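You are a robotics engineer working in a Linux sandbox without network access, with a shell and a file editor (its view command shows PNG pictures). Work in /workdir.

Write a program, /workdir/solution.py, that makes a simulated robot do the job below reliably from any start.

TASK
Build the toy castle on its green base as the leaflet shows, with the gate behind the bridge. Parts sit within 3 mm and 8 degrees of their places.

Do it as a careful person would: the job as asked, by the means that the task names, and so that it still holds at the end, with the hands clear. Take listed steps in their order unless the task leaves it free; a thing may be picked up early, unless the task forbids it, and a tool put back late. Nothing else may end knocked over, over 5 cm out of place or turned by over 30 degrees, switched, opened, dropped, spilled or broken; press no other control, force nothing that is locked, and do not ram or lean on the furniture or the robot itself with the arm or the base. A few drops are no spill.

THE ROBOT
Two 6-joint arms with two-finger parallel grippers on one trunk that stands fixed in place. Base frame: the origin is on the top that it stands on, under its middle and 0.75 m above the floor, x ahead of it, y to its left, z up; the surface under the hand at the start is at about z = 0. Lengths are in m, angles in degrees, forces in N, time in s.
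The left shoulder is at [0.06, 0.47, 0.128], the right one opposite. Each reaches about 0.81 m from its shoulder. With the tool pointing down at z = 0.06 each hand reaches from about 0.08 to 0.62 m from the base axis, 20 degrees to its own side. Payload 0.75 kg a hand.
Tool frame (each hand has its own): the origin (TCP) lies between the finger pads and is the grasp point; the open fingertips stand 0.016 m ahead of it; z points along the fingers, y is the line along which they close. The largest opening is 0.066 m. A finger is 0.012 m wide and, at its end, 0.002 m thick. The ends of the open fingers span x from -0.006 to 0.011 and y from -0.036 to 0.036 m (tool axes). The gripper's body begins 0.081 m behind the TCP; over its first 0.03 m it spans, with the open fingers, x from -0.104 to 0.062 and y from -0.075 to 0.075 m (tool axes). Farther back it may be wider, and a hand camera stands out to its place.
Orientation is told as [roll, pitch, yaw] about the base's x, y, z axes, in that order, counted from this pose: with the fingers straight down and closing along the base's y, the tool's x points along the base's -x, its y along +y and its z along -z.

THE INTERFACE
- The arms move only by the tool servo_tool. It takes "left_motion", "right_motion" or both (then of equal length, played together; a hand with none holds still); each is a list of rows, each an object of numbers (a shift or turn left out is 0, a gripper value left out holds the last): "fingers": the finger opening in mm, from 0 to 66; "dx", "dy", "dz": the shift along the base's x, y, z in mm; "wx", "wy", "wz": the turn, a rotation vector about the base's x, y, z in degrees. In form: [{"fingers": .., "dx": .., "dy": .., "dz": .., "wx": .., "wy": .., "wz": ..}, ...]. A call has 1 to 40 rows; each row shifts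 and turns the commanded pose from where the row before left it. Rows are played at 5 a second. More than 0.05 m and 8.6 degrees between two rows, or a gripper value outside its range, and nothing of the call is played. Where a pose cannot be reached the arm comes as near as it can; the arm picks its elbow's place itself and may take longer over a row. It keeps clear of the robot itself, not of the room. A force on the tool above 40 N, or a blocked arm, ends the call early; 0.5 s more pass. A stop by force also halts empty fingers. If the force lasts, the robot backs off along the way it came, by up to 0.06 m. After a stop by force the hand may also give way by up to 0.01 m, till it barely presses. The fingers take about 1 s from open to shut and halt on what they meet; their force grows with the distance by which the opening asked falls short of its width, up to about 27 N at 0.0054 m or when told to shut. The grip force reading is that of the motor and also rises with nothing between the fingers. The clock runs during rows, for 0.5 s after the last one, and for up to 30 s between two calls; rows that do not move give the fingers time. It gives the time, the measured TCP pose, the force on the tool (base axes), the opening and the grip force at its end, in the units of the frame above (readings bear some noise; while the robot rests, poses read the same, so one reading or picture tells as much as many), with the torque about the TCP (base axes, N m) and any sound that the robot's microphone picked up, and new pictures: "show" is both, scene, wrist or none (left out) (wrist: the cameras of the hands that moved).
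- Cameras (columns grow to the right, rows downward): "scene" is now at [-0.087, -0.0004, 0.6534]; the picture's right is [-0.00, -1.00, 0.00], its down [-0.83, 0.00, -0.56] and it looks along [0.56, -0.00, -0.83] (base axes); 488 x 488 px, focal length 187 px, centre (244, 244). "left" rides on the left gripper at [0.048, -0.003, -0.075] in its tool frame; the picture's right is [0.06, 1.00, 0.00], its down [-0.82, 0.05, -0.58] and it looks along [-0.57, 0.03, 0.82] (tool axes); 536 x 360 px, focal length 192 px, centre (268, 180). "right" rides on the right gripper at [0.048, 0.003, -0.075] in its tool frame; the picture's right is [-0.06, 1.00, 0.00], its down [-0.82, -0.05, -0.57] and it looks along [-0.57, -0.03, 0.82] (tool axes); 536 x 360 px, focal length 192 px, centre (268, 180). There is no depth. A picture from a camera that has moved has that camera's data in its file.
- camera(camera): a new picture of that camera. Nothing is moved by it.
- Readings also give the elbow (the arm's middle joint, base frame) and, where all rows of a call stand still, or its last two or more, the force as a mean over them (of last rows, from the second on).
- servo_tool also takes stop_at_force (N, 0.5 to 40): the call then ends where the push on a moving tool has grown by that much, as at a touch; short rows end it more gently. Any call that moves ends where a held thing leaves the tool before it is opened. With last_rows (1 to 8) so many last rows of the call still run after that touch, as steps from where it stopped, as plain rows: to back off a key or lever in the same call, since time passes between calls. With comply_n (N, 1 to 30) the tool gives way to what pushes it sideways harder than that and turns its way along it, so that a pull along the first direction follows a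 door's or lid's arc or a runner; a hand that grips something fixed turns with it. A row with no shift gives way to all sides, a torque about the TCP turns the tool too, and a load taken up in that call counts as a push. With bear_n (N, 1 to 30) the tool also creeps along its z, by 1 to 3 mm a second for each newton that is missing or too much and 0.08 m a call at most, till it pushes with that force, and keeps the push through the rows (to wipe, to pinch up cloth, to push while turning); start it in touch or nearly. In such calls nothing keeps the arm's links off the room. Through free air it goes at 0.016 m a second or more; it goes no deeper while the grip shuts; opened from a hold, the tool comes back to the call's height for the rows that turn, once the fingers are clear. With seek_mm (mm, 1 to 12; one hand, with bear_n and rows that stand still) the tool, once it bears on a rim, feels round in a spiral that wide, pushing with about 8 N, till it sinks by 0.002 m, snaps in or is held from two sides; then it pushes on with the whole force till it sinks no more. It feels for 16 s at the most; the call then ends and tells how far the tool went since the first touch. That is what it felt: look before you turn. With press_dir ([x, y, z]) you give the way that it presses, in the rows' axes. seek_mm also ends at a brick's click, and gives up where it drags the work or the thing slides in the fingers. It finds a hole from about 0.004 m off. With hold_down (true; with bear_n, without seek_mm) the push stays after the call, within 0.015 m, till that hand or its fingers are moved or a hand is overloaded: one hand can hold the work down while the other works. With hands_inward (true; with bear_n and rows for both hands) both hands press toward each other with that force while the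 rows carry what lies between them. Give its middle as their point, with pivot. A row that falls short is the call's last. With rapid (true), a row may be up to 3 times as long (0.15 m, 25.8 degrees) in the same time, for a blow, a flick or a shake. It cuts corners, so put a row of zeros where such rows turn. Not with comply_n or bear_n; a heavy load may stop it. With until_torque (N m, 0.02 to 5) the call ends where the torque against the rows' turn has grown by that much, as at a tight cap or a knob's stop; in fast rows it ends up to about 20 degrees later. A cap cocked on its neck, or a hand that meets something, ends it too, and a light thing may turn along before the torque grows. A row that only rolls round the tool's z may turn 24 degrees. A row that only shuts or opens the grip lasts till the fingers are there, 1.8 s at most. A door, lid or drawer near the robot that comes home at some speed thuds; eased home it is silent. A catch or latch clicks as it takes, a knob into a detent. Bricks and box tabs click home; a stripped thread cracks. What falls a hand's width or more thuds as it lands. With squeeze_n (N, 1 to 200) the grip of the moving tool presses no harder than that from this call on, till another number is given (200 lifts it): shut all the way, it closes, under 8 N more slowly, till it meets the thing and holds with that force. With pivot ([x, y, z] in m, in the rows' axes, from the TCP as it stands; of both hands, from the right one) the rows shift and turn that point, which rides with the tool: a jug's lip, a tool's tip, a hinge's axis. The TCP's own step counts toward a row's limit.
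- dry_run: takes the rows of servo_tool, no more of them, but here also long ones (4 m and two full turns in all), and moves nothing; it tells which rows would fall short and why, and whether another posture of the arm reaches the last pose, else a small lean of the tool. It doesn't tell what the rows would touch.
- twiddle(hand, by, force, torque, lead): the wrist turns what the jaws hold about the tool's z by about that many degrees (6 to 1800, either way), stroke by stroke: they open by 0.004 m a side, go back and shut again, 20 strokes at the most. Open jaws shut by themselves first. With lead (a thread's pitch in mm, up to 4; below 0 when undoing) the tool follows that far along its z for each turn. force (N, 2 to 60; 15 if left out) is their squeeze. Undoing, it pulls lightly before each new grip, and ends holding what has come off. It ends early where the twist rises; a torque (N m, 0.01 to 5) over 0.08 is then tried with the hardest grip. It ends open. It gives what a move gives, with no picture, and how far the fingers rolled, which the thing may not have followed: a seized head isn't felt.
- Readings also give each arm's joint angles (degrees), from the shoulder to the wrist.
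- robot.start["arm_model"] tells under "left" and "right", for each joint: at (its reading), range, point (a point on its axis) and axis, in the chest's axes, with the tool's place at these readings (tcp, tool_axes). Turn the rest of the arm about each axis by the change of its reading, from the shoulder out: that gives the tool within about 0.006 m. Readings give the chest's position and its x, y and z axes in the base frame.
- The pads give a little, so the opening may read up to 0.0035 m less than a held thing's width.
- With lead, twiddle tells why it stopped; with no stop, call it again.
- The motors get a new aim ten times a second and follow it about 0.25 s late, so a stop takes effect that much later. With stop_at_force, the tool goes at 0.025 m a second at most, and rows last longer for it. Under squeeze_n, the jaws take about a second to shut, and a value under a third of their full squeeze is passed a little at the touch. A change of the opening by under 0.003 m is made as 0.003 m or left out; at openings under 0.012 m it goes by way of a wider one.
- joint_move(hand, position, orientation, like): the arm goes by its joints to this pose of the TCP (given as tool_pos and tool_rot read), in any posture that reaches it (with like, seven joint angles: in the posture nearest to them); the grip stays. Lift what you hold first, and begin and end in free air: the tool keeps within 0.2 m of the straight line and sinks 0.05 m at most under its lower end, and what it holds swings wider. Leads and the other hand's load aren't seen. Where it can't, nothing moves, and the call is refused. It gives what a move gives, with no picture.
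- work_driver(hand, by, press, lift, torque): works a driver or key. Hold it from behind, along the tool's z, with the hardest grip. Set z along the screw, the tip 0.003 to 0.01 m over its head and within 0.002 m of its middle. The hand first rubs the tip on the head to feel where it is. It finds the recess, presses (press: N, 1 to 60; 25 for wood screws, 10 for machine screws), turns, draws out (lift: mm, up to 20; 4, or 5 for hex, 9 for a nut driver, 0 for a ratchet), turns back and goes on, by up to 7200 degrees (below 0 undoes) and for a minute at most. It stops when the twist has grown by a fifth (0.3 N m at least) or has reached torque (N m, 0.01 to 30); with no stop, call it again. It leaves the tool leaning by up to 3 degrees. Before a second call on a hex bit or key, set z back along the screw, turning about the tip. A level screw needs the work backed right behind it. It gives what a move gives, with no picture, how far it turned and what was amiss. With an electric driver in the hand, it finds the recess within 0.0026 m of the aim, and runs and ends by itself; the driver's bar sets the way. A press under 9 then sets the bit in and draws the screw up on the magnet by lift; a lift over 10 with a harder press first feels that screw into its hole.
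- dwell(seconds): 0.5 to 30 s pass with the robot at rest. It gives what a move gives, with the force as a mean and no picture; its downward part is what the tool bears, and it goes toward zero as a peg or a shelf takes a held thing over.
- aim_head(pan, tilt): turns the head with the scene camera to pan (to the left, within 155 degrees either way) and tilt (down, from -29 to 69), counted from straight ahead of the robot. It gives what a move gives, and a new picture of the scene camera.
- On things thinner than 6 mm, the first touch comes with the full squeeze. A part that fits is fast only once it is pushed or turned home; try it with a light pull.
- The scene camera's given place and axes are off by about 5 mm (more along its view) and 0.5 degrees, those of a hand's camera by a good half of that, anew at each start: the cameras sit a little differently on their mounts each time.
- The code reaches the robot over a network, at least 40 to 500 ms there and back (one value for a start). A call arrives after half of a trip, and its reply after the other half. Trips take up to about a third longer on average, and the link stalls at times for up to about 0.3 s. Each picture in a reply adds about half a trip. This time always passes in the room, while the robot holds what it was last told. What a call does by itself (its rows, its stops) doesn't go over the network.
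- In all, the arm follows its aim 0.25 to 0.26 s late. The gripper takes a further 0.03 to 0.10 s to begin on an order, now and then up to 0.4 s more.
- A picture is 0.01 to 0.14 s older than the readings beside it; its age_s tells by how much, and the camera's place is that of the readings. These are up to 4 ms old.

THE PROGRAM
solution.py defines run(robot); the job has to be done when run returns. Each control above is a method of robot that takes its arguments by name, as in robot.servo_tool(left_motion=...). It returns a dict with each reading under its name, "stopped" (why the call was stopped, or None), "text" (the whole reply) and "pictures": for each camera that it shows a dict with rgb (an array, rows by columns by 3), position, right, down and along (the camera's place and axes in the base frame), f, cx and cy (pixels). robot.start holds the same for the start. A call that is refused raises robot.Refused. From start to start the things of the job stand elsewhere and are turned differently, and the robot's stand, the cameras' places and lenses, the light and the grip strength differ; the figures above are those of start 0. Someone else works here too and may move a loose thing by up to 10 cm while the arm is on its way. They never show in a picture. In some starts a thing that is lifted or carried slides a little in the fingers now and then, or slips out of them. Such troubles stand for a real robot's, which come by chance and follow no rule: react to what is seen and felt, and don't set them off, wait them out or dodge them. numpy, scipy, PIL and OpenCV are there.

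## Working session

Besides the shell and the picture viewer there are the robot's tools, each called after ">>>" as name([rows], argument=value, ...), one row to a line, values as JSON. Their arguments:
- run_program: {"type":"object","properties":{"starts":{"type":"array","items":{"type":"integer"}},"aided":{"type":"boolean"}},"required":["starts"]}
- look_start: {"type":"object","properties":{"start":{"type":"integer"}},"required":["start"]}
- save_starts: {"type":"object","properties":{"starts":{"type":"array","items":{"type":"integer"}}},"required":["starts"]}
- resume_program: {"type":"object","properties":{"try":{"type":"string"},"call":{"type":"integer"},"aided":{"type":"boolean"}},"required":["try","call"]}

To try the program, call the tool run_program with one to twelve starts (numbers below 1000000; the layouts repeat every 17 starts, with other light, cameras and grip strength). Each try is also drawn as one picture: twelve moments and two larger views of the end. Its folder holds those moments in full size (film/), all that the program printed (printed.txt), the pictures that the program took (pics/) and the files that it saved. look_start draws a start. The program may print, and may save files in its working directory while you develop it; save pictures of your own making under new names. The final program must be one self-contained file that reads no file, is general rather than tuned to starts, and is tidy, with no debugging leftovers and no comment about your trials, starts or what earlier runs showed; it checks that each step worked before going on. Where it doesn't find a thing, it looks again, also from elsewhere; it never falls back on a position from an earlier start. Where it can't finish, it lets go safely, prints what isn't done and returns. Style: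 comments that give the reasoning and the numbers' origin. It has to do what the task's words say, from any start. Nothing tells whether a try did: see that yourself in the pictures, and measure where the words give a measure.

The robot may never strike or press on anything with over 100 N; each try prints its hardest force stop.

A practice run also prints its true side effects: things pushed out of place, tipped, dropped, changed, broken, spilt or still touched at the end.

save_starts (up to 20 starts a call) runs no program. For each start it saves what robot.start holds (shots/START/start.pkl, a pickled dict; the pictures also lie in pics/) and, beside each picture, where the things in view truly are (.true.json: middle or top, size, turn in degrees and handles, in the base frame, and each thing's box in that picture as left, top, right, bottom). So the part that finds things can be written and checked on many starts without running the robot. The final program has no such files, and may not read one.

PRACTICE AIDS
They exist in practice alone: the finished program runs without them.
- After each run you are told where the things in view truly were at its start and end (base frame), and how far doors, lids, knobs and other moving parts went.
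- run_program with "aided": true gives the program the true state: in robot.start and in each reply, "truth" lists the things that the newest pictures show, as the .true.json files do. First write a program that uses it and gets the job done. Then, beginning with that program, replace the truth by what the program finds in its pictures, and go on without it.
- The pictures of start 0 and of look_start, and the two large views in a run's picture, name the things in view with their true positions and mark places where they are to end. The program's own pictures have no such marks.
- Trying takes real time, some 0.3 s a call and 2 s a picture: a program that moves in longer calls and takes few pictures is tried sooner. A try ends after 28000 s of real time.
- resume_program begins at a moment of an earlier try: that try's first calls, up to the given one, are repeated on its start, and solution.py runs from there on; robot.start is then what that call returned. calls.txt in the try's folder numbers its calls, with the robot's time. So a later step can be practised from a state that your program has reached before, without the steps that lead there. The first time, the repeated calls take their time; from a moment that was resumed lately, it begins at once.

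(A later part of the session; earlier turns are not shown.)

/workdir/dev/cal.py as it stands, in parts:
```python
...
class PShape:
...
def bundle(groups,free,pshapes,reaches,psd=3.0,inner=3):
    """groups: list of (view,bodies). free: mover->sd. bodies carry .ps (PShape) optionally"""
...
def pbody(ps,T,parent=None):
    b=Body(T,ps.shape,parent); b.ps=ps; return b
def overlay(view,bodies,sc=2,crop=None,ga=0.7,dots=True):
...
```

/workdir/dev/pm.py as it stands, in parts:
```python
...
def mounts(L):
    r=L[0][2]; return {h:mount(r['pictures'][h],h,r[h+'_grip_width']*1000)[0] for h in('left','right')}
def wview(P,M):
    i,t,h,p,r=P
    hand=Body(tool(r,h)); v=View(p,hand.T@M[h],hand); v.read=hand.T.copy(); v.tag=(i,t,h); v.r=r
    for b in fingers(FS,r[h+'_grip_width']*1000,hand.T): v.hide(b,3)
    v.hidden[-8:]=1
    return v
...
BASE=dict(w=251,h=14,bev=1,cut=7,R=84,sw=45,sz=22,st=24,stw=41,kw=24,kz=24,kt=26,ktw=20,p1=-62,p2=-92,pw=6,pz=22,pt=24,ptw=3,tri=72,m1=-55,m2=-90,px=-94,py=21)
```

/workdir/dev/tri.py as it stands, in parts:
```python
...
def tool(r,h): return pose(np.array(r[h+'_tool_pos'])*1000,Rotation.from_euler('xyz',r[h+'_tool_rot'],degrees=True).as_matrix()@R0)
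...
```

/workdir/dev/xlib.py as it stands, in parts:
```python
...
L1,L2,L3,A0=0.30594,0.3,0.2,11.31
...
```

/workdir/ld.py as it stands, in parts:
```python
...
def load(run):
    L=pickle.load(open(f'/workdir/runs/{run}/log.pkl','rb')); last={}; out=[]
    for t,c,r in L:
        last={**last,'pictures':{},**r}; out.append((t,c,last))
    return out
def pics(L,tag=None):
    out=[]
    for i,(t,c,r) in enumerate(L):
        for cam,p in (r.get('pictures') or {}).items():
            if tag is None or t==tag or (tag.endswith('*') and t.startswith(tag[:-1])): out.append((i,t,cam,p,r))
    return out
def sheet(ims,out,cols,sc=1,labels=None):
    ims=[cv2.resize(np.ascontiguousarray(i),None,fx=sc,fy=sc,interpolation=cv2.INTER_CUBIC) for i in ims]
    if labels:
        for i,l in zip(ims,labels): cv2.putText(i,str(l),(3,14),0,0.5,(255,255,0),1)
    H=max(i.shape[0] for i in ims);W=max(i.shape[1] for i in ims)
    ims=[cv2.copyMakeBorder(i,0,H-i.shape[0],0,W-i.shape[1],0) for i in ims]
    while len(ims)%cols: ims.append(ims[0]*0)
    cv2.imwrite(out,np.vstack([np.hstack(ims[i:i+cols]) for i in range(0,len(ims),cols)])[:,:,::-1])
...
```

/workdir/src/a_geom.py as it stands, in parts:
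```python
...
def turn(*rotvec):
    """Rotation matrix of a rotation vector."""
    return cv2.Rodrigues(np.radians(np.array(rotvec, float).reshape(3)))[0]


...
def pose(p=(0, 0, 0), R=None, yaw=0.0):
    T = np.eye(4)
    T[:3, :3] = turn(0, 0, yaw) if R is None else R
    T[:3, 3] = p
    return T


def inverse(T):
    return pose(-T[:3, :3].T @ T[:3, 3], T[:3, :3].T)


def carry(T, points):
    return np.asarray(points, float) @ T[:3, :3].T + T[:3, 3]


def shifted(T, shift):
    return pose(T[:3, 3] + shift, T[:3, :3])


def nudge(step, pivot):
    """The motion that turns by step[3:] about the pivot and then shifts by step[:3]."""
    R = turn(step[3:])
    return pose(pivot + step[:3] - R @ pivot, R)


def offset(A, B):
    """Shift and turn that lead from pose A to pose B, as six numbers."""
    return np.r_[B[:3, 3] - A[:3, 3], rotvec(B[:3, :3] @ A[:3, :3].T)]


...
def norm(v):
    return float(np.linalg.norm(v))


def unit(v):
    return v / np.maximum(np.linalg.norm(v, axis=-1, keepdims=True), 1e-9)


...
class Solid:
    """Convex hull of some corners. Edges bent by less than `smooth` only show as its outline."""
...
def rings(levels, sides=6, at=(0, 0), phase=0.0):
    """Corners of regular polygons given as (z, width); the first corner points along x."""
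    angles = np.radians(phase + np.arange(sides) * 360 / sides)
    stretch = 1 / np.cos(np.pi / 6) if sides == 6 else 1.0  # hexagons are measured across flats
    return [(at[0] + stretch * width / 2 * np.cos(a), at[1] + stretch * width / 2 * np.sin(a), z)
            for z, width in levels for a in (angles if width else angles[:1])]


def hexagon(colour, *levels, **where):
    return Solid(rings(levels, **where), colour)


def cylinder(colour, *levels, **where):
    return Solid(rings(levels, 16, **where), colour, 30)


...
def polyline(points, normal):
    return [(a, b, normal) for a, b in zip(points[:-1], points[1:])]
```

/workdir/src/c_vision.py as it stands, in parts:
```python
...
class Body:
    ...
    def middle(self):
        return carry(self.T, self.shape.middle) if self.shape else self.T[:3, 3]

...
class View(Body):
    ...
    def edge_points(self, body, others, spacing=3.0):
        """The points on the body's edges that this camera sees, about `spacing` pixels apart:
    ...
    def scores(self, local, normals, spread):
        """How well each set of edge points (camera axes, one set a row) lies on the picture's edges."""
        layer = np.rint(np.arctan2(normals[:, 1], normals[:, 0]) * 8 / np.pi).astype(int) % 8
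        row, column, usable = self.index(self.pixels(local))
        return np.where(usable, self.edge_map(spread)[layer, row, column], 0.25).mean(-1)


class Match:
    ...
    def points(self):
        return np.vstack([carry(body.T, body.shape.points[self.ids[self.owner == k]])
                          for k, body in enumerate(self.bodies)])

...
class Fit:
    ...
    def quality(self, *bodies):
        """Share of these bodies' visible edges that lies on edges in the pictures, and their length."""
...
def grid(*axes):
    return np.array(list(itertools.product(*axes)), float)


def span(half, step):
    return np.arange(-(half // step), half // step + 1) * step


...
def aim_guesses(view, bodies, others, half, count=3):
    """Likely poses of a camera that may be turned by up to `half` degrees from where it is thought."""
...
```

View /workdir/tmp/a.png

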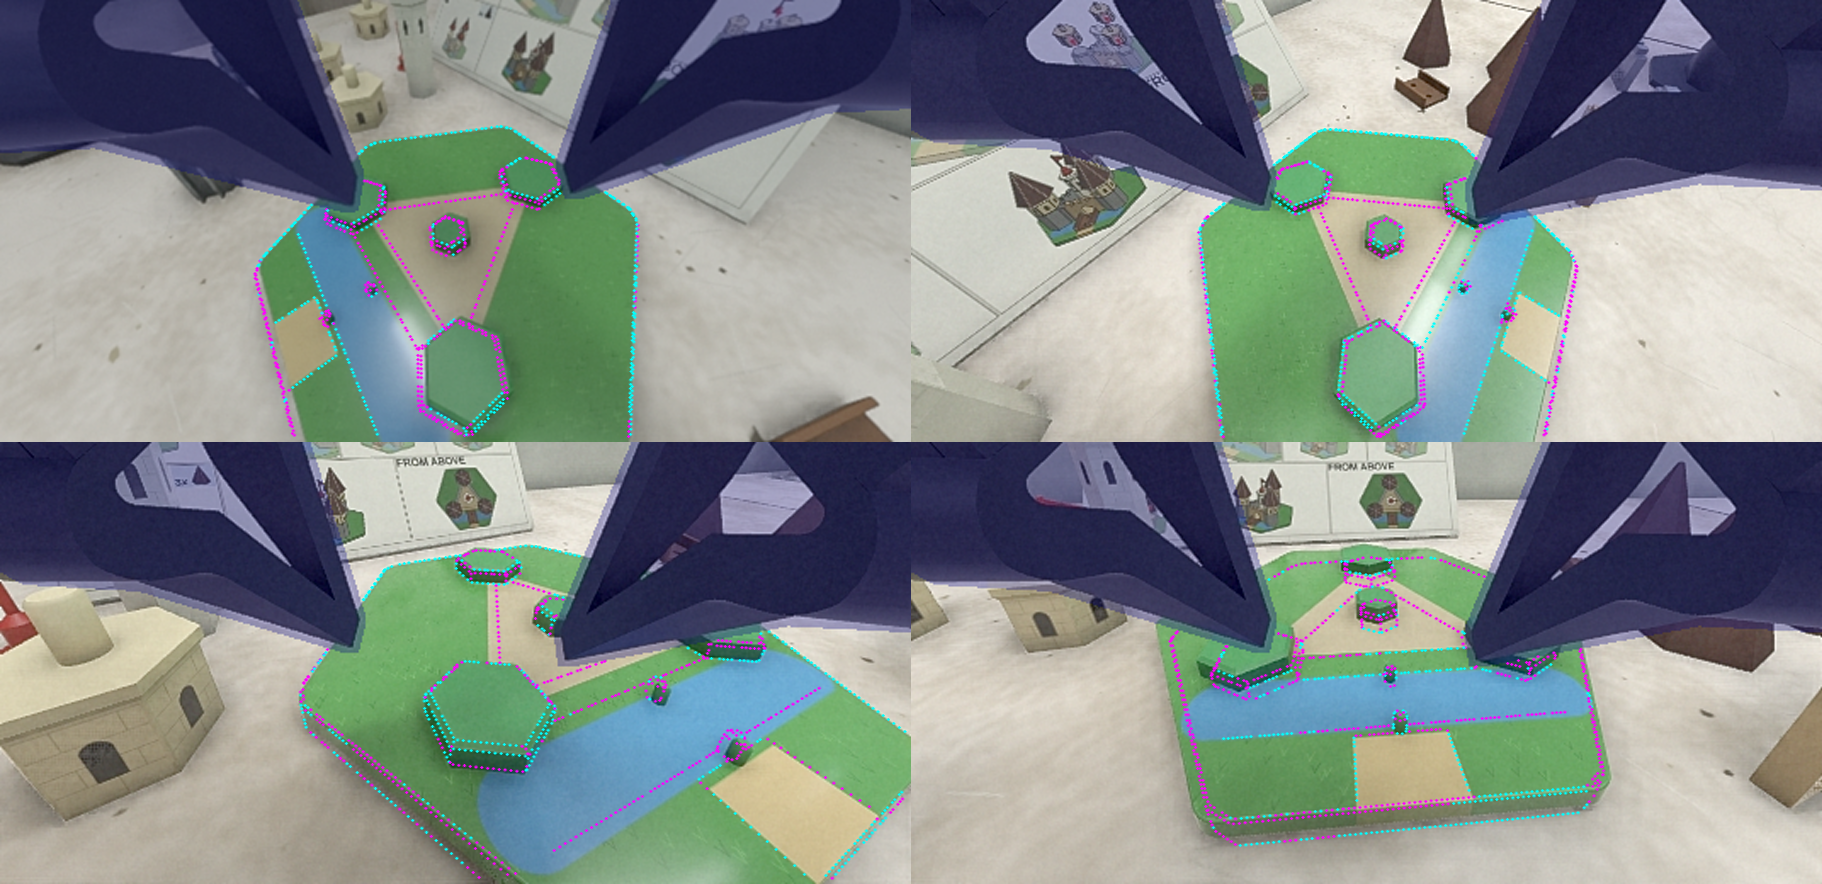

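```bash
cd /workdir/dev; cat > t1.py <<'E'
from pm import *
L=load('004_start1'); M=mounts(L); BASE.update(h=12,tri=80,m1=-59,m2=-92,px=-95,sz=21,st=23,kz=23,cut=5,py=20,bev=0.6)
ps=PShape(base,BASE,[k for k in BASE if k not in('w','bev')]); b=pbody(ps,pose((333,0,0)))
V=[wview(P,M) for P in pics(L,'base')]
def lock(v,bs):
    best=None
    for g in aim_guesses(v,bs,bs,7):
        v.T=g; v.parent.T=v.T@inverse(M[v.tag[2]])
        F=Fit([v],bs,{v.parent:[10,10,10,5,5,5]},(10,6,4,2)); q=F.quality()[0]
        if best is None or q>best[0]: best=(q,v.T,v.parent.T)
    q,v.T,v.parent.T=best
for rnd in range(2):
    for v in V: lock(v,[b])
    q=bundle([(v,[b]) for v in V],{v.parent:[10,10,10,5,5,5] for v in V},[ps],(6,4,3,2,2,2)); print(q)
for v in V: print(v.tag,offset(v.read,v.parent.T))
sheet([overlay(V[7],[b],3.3,(170,210,450,360)),overlay(V[8],[b],3.3,(140,155,420,345)),overlay(V[9],[b],3.3,(230,190,510,360)),overlay(V[2],[b],3.3,(120,190,400,360))],'/workdir/tmp/a.png',2)
E
time python3 t1.py
```

```text
base h=14.07(0.11), cut=4.03(0.16), R=84.94(0.03), sw=44.56(0.04), sz=23.93(0.11), st=26.24(0.11), stw=40.80(0.05), kw=26.58(0.07), kz=25.97(0.14), kt=28.44(0.14), ktw=22.99(0.11), p1=-64.84(0.09), p2=-94.86(0.09), pw=5.67(0.10), pz=23.89(0.26), pt=24.00(3.00), ptw=3.00(3.00), tri=84.94(0.05), m1=-61.28(0.04), m2=-94.21(0.04), px=-97.62(0.06), py=20.30(0.04)
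[0.87 0.91 0.86 0.8  0.89 0.9  0.92 0.88 0.86 0.91]
base h=14.16(0.11), cut=3.95(0.16), R=84.94(0.03), sw=44.57(0.05), sz=24.01(0.11), st=26.33(0.11), stw=40.81(0.05), kw=26.57(0.07), kz=26.05(0.14), kt=28.53(0.15), ktw=22.99(0.11), p1=-64.85(0.09), p2=-94.85(0.11), pw=5.66(0.10), pz=23.58(0.47), pt=23.03(0.50), ptw=3.16(0.41), tri=84.95(0.05), m1=-61.29(0.04), m2=-94.24(0.04), px=-97.64(0.06), py=20.30(0.04)
[0.87 0.92 0.86 0.8  0.89 0.9  0.92 0.88 0.86 0.9 ]
(4, 'base', 'right') [-0.45 -4.56  3.4   1.2   2.6  -2.31]
(7, 'base', 'right') [ 0.61 -5.19  2.5   1.18  2.23 -2.71]
(10, 'base', 'right') [ 2.27 -6.92  1.96  1.23  2.06 -3.24]
(13, 'base', 'right') [ 1.67 -7.09  1.75  0.93  1.96 -2.98]
(16, 'base', 'right') [ 0.83 -5.87  1.83  1.41  2.09 -2.74]
(20, 'base', 'left') [4.52 6.69 1.51 0.88 1.82 0.72]
(23, 'base', 'left') [6.28 6.87 2.12 0.86 1.36 1.19]
(26, 'base', 'left') [8.02 7.1  1.09 0.87 0.85 1.59]
(29, 'base', 'left') [8.52 7.52 3.7  0.85 0.63 1.52]
(32, 'base', 'left') [6.29 7.11 2.27 0.83 1.23 1.36]
real	0m7.261s
user	0m7.230s
sys	0m0.228s
```

View /workdir/tmp/a.png

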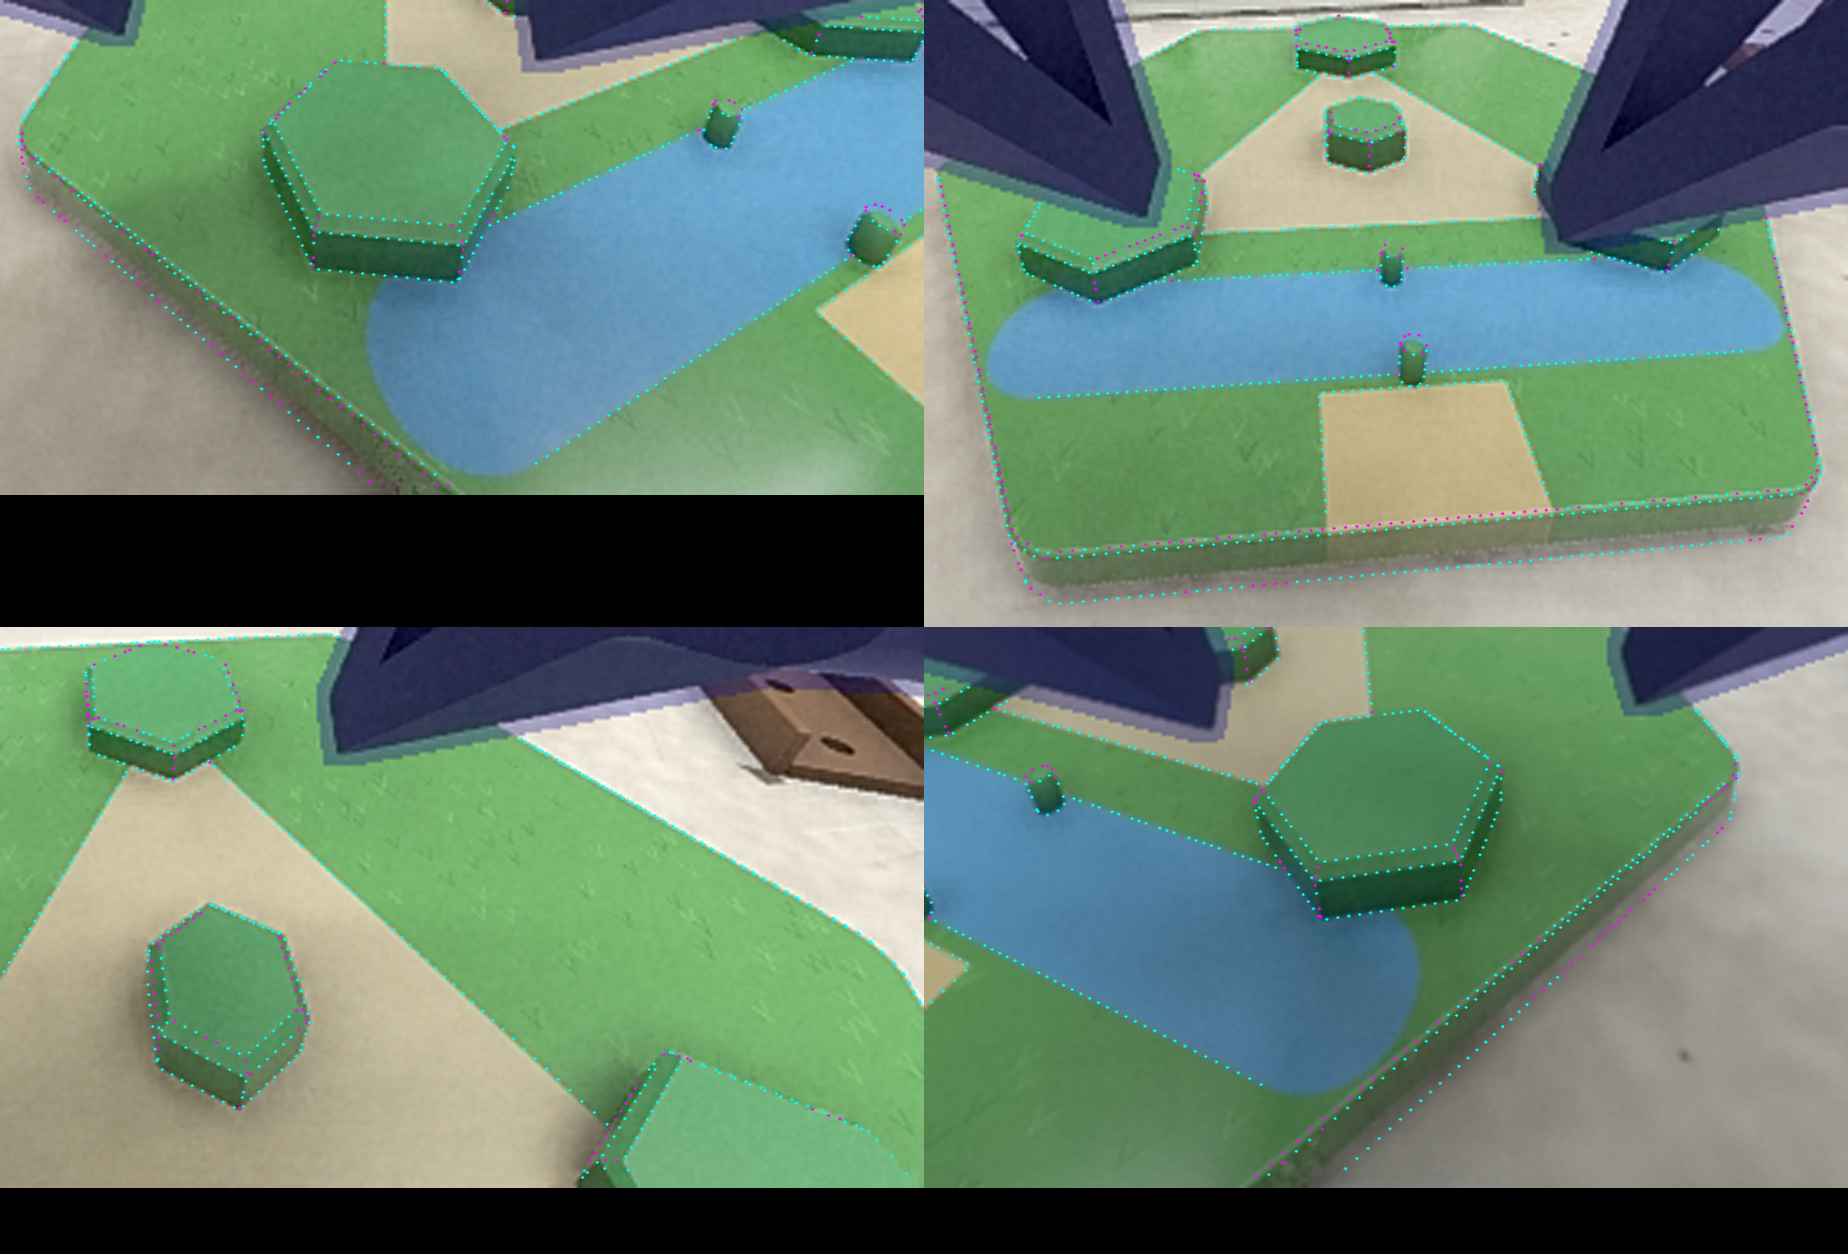

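```bash
cd /workdir; python3 - <<'E'
import sys; sys.path.insert(0,'/workdir')
from ld import *
L=load('003_start1'); P=pics(L,'towers')
L4=load('004_start1')
def g(im,c,sc,ga=0.5): return cv2.resize((255*(im[::-1,::-1][c[1]:c[3],c[0]:c[2]]/255.)**ga).astype('u1'),None,fx=sc,fy=sc,interpolation=cv2.INTER_CUBIC)
ims=[g(P[3][3]['rgb'],(350,250,480,360),4.4),g(P[3][3]['rgb'],(215,185,345,300),4.2),g(P[1][3]['rgb'],(15,150,145,260),4.4),
 g(pics(L4,'batt_shown')[1][3]['rgb'],(200,180,350,300),3.9),g(pics(L4,'keep_shown')[4][3]['rgb'],(185,140,305,250),4.4),g(pics(L4,'flag_pre')[0][3]['rgb'],(215,190,345,300),4.4)]
sheet(ims,'/workdir/tmp/a.png',3)
E
```

```text
(no output)
```

View /workdir/tmp/a.png

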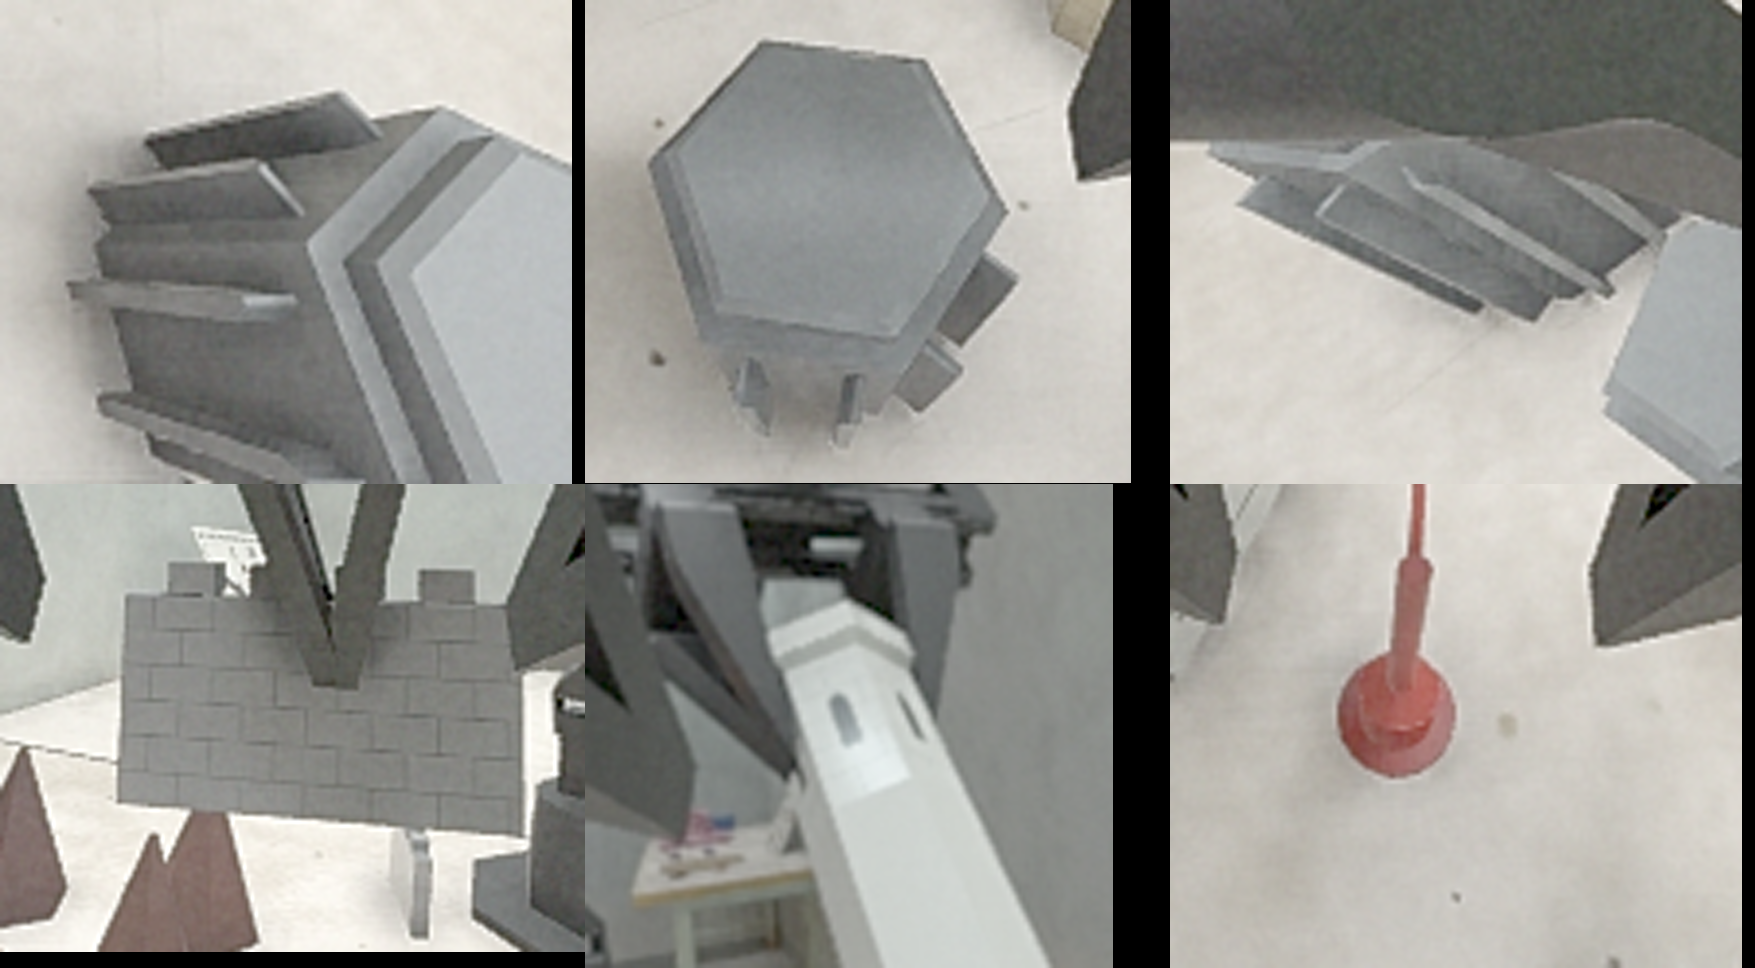

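```bash
cd /workdir/dev; cat >> pm.py <<'E'
BASE.update(w=251.15,h=12,bev=0.6,cut=4,R=85,sw=44.6,sz=21.85,st=24.1,stw=40.8,kw=26.6,kz=23.9,kt=26.2,ktw=23,p1=-65,p2=-95,pw=5.7,pz=20.5,pt=22,ptw=3.4,tri=85,m1=-61.3,m2=-94.3,px=-97.7,py=20.3)
def tower(P):
    so=[hexagon('grey',(0,P.w),(P.h,P.w)),hexagon('grey',(P.h,P.pw),(P.pz,P.pw),(P.pt,P.ptw))]
    for a in(-30,30):
        for s in(-1,1):
            R=turn(0,0,a); xs=(P.w/2-0.5,P.rx)
            so.append(Solid([R@[x,s*y,z] for x in xs for y in(P.ri,P.ro) for z in(0,P.rz)],'grey'))
            so.append(Solid([R@[x,s*(y+f),z] for x in xs for y in(P.ri,P.ro) for z,f in((P.rz,0),(P.rt,P.fl))],'grey'))
    return so,[]
TOWER=dict(w=52,h=62,pw=44.6,pz=68,pt=70,ptw=40.8,rx=33,ri=7,ro=9,rz=46,rt=50,fl=1)
def turret(P):
    return [hexagon('cream',(0,P.w),(P.h,P.w)),hexagon('cream',(P.h,P.cw),(P.ct,P.cw)),cylinder('cream',(P.ct,P.pw),(P.pz,P.pw),(P.pt,P.ptw))],[]
TURRET=dict(w=52,h=44,cw=56,ct=49,pw=14,pz=67,pt=69,ptw=11)
def keep(P):
    return [hexagon('white',(0,P.w),(P.h,P.w)),hexagon('white',(P.h,P.cw),(P.ct,P.cw)),cylinder('white',(P.ct,P.pw),(P.pz,P.pw),(P.pt,P.ptw))],[]
KEEP=dict(w=35,h=122,cw=40,ct=128,pw=6,pz=138,pt=140,ptw=4)
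def flag(P):
    return [cylinder('red',(0,P.dw),(P.dz,P.dw)),cylinder('red',(P.dz,P.sw),(P.sz,P.sw),(P.st,P.stw)),cylinder('red',(P.st,P.pw),(P.top,P.pw)),
            Solid([(x,y,z) for x,z in((1.5,P.f0),(1.5,P.f1),(P.fx,P.fz)) for y in(-P.ft,P.ft)],'red')],[]
FLAG=dict(dw=23,dz=4,sw=14,sz=17,st=20,stw=8,pw=5,top=70,f0=50,f1=69,fx=30.5,fz=60,ft=0.8)
def merlons(P,c): return [box(c,(x-P.mw,x+P.mw),(-P.t,P.t),(P.h,P.top)) for x in(-P.m2,-P.m1,P.m1,P.m2)]
def batt(P): return [box('grey',(-P.l,P.l),(-P.t,P.t),(0,P.h))]+merlons(P,'grey'),[]
BATT=dict(l=47,t=6,h=50,top=58,mw=6.3,m1=10,m2=29.5)
def gate(P):
    so=[box('beige',(s*P.a,s*P.l),(-P.t,P.t),(0,P.h)) for s in(-1,1)]
    so+=[Solid([(s*x,y,z) for x,z in((P.a,P.a0),(P.a,P.h),(P.ax,P.h),(P.ax,P.a1)) for y in(-P.t,P.t)],'beige') for s in(-1,1)]
    so+=[box('beige',(-P.ax,P.ax),(-P.t,P.t),(P.a1,P.h))]
    return so+merlons(P,'beige'),[]
GATE=dict(BATT,a=15,a0=26,a1=35,ax=5)
def bridge(P):
    so=[box('brown',(-P.l,P.l),(-P.i,P.i),(0,P.d))]+[box('brown',(-P.l,P.l),(s*P.i,s*P.o),(0,P.h)) for s in(-1,1)]
    li=[]
    for x in(-P.hx,P.hx):
        for z,n in((P.d,1),(0,-1)):
            c=rings([(z,P.hw)],12,(x,0)); li+=polyline(c+c[:1],(0,0,n))
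    return so,li
BRIDGE=dict(l=28,i=18,o=22,d=6,h=18,hx=15,hw=7.5)
def roof(P): return [hexagon('dark',(0,P.w),(P.z,P.w2),(P.top,0))],[]
ROOF=dict(w=70.5,z=1,w2=71,top=99)
def roof(P): return [hexagon('dark',(0,P.w),(P.top,P.tw))],[]
ROOF=dict(w=71,top=99,tw=1)
KIND={'castle base':'base','grey tower':'tower','cream turret':'turret','white keep':'keep','red flag':'flag','beige gate':'gate','grey battlement':'batt','brown bridge':'bridge','brown roof':'roof'}
def truth_pose(t):
    k=KIND[t['name']]; c=np.array(t['centre'])*1000; y=t['yaw']
    off={'tower':(3.5,1.5,0),'flag':(9.5,0,0)}.get(k,(0,0,0)); p=c-turn(0,0,y)@off; p[2]=t['foot_top_z'][0]*1000
    return k,pose(p,yaw=y+{'base':90,'tower':30,'turret':90,'keep':90,'bridge':90}.get(k,0))
def lock(v,bs,half=7):
    best=None; rel=inverse(v.T)@v.parent.T
    for g in aim_guesses(v,bs,bs,half):
        v.T=g; v.parent.T=v.T@rel
        F=Fit([v],bs,{v.parent:[10,10,10,5,5,5]},(8,5,3,2)); q=F.quality()[0]
        if best is None or q>best[0]: best=(q,v.T,v.parent.T)
    q,v.T,v.parent.T=best; return q
def seek(v,b,half=18,rots=None):
    T0=b.T.copy(); c=[]
    for w in (rots if rots is not None else grid(span(5,5),span(5,5),span(5,5))):
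        b.T=T0; b.T=nudge(np.r_[0,0,0,w],b.middle())@T0; i,px,nr,ln=v.edge_points(b,[],5.0)
        if len(i)<10: continue
        loc=carry(inverse(v.T)@b.T,b.shape.points[i]); o=grid(span(half,2),span(half,2),span(half,6))
        o=o@np.linalg.qr(np.c_[unit(loc.mean(0)),[1,0,0],[0,1,0]])[0][:,[1,2,0]].T
        sc=v.scores((loc+o[:,None]).astype('f4'),nr,5); c.append((sc.max(),shifted(b.T,v.T[:3,:3]@o[sc.argmax()])))
    best=None
    for s,T in sorted(c,key=lambda x:-x[0])[:3]:
        b.T=T; F=Fit([v],[b],{b:[10,10,10,5,5,5]},(6,4,2.5,2)); q=F.quality()[0]
        if best is None or q>best[0]: best=(q,b.T)
    b.T=best[1]; return best[0]
E
cat > t2.py <<'E'
from pm import *
import pm
fix={'base':BASE,'tower':['pt'],'turret':['pt'],'keep':['pt'],'flag':['top'],'batt':['l'],'gate':['l'],'bridge':['l'],'roof':['top']}
PS={k:PShape(getattr(pm,k),getattr(pm,k.upper()),[x for x in getattr(pm,k.upper()) if x not in fix[k]],spacing=2 if k=='base' else 1.2) for k in fix}
L=load('004_start1'); L3=load('003_start1'); M=mounts(L)
tr={}
for t in L[0][2]['truth']:
    if t['name'] in KIND: tr[tuple(t['centre'])]=truth_pose(t)
bs=[pbody(PS[k],T) for k,T in tr.values()]
for b,(k,T) in zip(bs,tr.values()): b.kind=k
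free={b:[.3,.3,.01,.01,.01,.3] if b.kind=='base' else [.7,.7,.01,.01,.01,.6] for b in bs}
groups=[]
def near(v,bs): return [b for b in bs if norm(b.middle()-v.T[:3,3])<300]
for P in pics(L,'base')+pics(L,'tower_pre')+pics(L,'tower_at'):
    v=wview(P,M); q=lock(v,bs); groups.append((v,near(v,bs))); free[v.parent]=[10,10,10,5,5,5]
for P in pics(L3,'towers')+pics(L3,'turret')+pics(L3,'keep'):
    v=wview(P,M); x=[b for b in bs if b.kind!='base' and b.T[1,3]>0]; q=lock(v,x); groups.append((v,near(v,x))); free[v.parent]=[10,10,10,5,5,5]; print(v.tag,q,offset(v.read,v.parent.T))
for k in('turret','keep','flag','gate','batt','bridge','roof'):
    at=pics(L,k+'_at')[0]; h=at[2]; Tt=tool(at[4],h)
    src=min([b for b in bs if b.kind==k],key=lambda b:norm(b.T[:2,3]-Tt[:2,3]))
    G=inverse(Tt)@src.T; G[:2,3]=(3,0); G[2,3]+=2
    for P in pics(L,k+'_shown')+pics(L,k+'_held'):
        v=wview(P,M); b=pbody(PS[k],tool(P[4],h)@G); b.kind=k
        if P[1].endswith('held'): v.hidden[:]=0
        q=seek(v,b,18 if P[1].endswith('shown') else 6)
        if q>0.3: groups.append((v,[b])); free[b]=[10,10,10,5,5,5]
q=bundle(groups,free,[p for k,p in PS.items() if k!='base'],(5,4,3,2.5,2,2)); print(q)
pickle.dump(([(v.tag,v.T,[(b.kind,b.T) for b in x]) for v,x in groups],{k:dict(p.P) for k,p in PS.items()}),open('/workdir/tmp/t2.pkl','wb'))
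ims=[overlay(v,x,230,'auto',0.55) for v,x in groups[18:]]
sheet(ims,'/workdir/tmp/a.png',9,1,[f'{g[0].tag[0]} {x:.2f}' for g,x in zip(groups[18:],q[18:])])
sheet([overlay(*groups[k],1.7,(0,40,536,360)) for k in(13,15,16,17)],'/workdir/tmp/b.png',2)
E
time python3 t2.py
```

```text
(19, 'towers', 'left') 0.6593244783809945 [3.98 4.17 1.27 0.93 2.1  0.79]
(20, 'towers', 'left') 0.6842302933347036 [3.55 6.2  0.48 1.09 1.63 0.8 ]
(21, 'towers', 'left') 0.6818764551656641 [ 1.89  4.88 -0.16  0.99  1.72  0.86]
(22, 'towers', 'left') 0.6879778226787043 [-0.91  1.   -0.09  0.21  1.45  0.71]
(23, 'turret', 'left') 0.7132439381664288 [0.31 2.76 3.32 0.13 2.05 0.99]
(25, 'keep', 'left') 0.714638583420723 [0.93 3.03 0.45 1.02 1.83 0.72]Traceback (most recent call last):
  File "/workdir/dev/t2.py", line 27, in <module>
    q=bundle(groups,free,[p for k,p in PS.items() if k!='base'],(5,4,3,2.5,2,2)); print(q)
  File "/workdir/dev/cal.py", line 41, in bundle
    F.matches=[Match(v,bs,reach) for v,bs in groups]; tol=max(0.7,0.4*reach); tot=np.zeros(m-n)
               ~~~~~^^^^^^^^^^^^
  File "/workdir/src/c_vision.py", line 143, in __init__
    self.owner = np.concatenate([np.full(len(f[0]), k) for k, f in enumerate(found)])
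                 ~~~~~~~~~~~~~~^^^^^^^^^^^^^^^^^^^^^^^^^^^^^^^^^^^^^^^^^^^^^^^^^^^^^^
ValueError: need at least one array to concatenate

real	0m40.025s
user	0m38.301s
sys	0m1.246s
```

View /workdir/tmp/a.png

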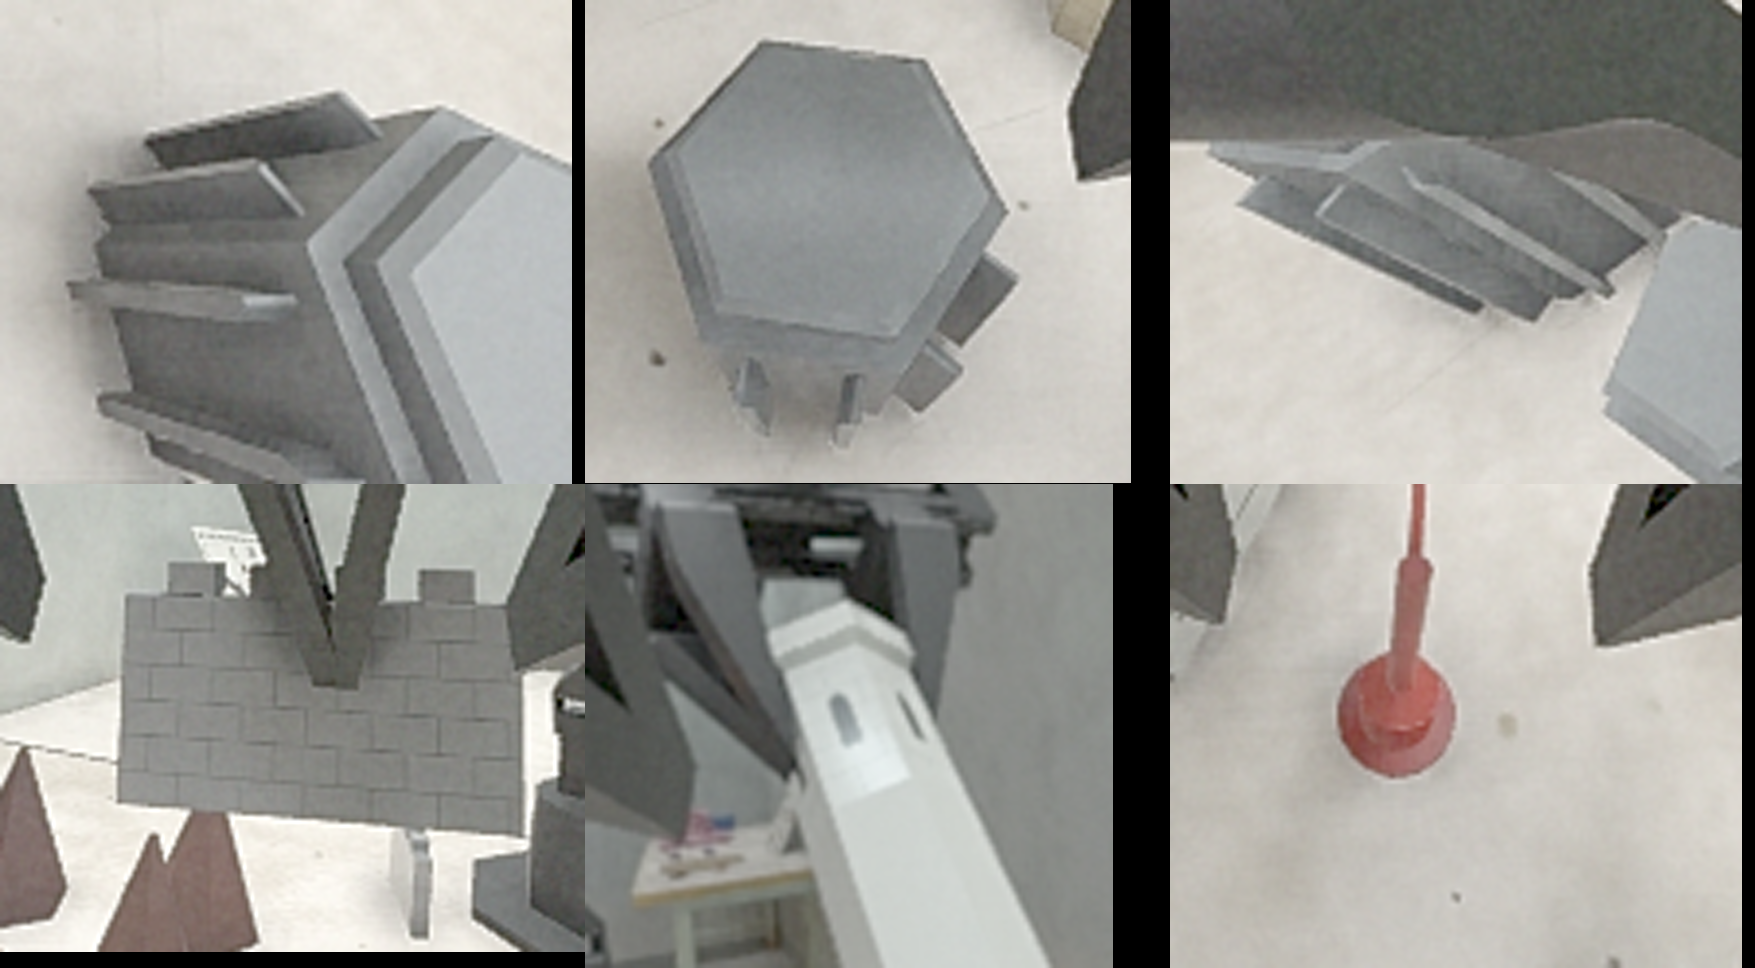

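```bash
cd /workdir/dev; sed -i 's/v.T\[:3,3\])<300/v.T[:3,3])<340/' t2.py; time python3 t2.py
```

```text
(19, 'towers', 'left') 0.6593244783809945 [3.98 4.17 1.27 0.93 2.1  0.79]
(20, 'towers', 'left') 0.6842302933347036 [3.55 6.2  0.48 1.09 1.63 0.8 ]
(21, 'towers', 'left') 0.6818764551656641 [ 1.89  4.88 -0.16  0.99  1.72  0.86]
(22, 'towers', 'left') 0.6879778226787043 [-0.91  1.   -0.09  0.21  1.45  0.71]
(23, 'turret', 'left') 0.7132439381664288 [0.31 2.76 3.32 0.13 2.05 0.99]
(25, 'keep', 'left') 0.714638583420723 [0.93 3.03 0.45 1.02 1.83 0.72]
tower w=52.14(0.07), h=61.70(0.07), pw=44.84(0.07), pz=67.75(0.07), ptw=40.99(0.06), rx=32.87(0.07), ri=6.70(0.07), ro=9.51(0.08), rz=46.27(2.93), rt=54.96(0.19), fl=0.07(0.09)
turret w=52.21(0.06), h=45.06(0.07), cw=56.22(0.07), ct=45.09(0.06), pw=13.64(0.07), pz=68.32(0.14), ptw=11.81(0.88)
keep w=34.20(0.06), h=118.79(0.16), cw=40.26(0.14), ct=127.80(0.15), pw=6.06(0.21), pz=138.20(0.49), ptw=3.47(0.31)
flag dw=23.41(0.21), dz=2.98(0.14), sw=14.36(0.27), sz=17.00(3.00), st=18.05(0.25), stw=14.53(0.23), pw=4.73(0.09), f0=47.46(0.32), f1=67.56(0.27), fx=30.37(0.62), fz=58.19(0.26), ft=0.11(0.12)
batt t=5.89(0.02), h=50.16(0.22), top=57.92(0.19), mw=6.00(0.04), m1=10.25(0.07), m2=30.51(0.07)
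gate t=5.88(0.02), h=49.88(0.20), top=58.04(0.19), mw=6.03(0.04), m1=10.09(0.07), m2=30.21(0.08), a=16.48(0.07), a0=23.87(0.20), a1=35.87(0.25), ax=4.27(0.15)
bridge i=18.28(0.04), o=21.79(0.04), d=5.18(0.05), h=17.28(0.08), hx=15.08(0.09), hw=7.76(0.13)
roof w=70.28(0.15), tw=3.65(0.18)
[0.86 0.9  0.81 0.81 0.87 0.87 0.89 0.82 0.81 0.9  0.73 0.57 0.69 0.79 0.83 0.78 0.72 0.73 0.7  0.48 0.65 0.61 0.7  0.65 0.68 0.75 0.61 0.7  0.77 0.86 0.82 0.75 0.78
 0.88 0.83 0.88 0.71 0.48 0.72 0.77 0.79 0.79 0.47 0.49 0.76 0.76 0.8  0.78 0.81 0.75 0.78 0.81 0.79 0.82 0.7  0.83 0.76 0.82 0.78 0.82 0.85 0.84 0.86 0.87 0.84 0.84
 0.83 0.8  0.71 0.89 0.84 0.77 0.81 0.74 0.83 0.85 0.91 0.87 0.99 0.9  0.7 ]
real	0m47.346s
user	0m47.752s
sys	0m1.279s
```

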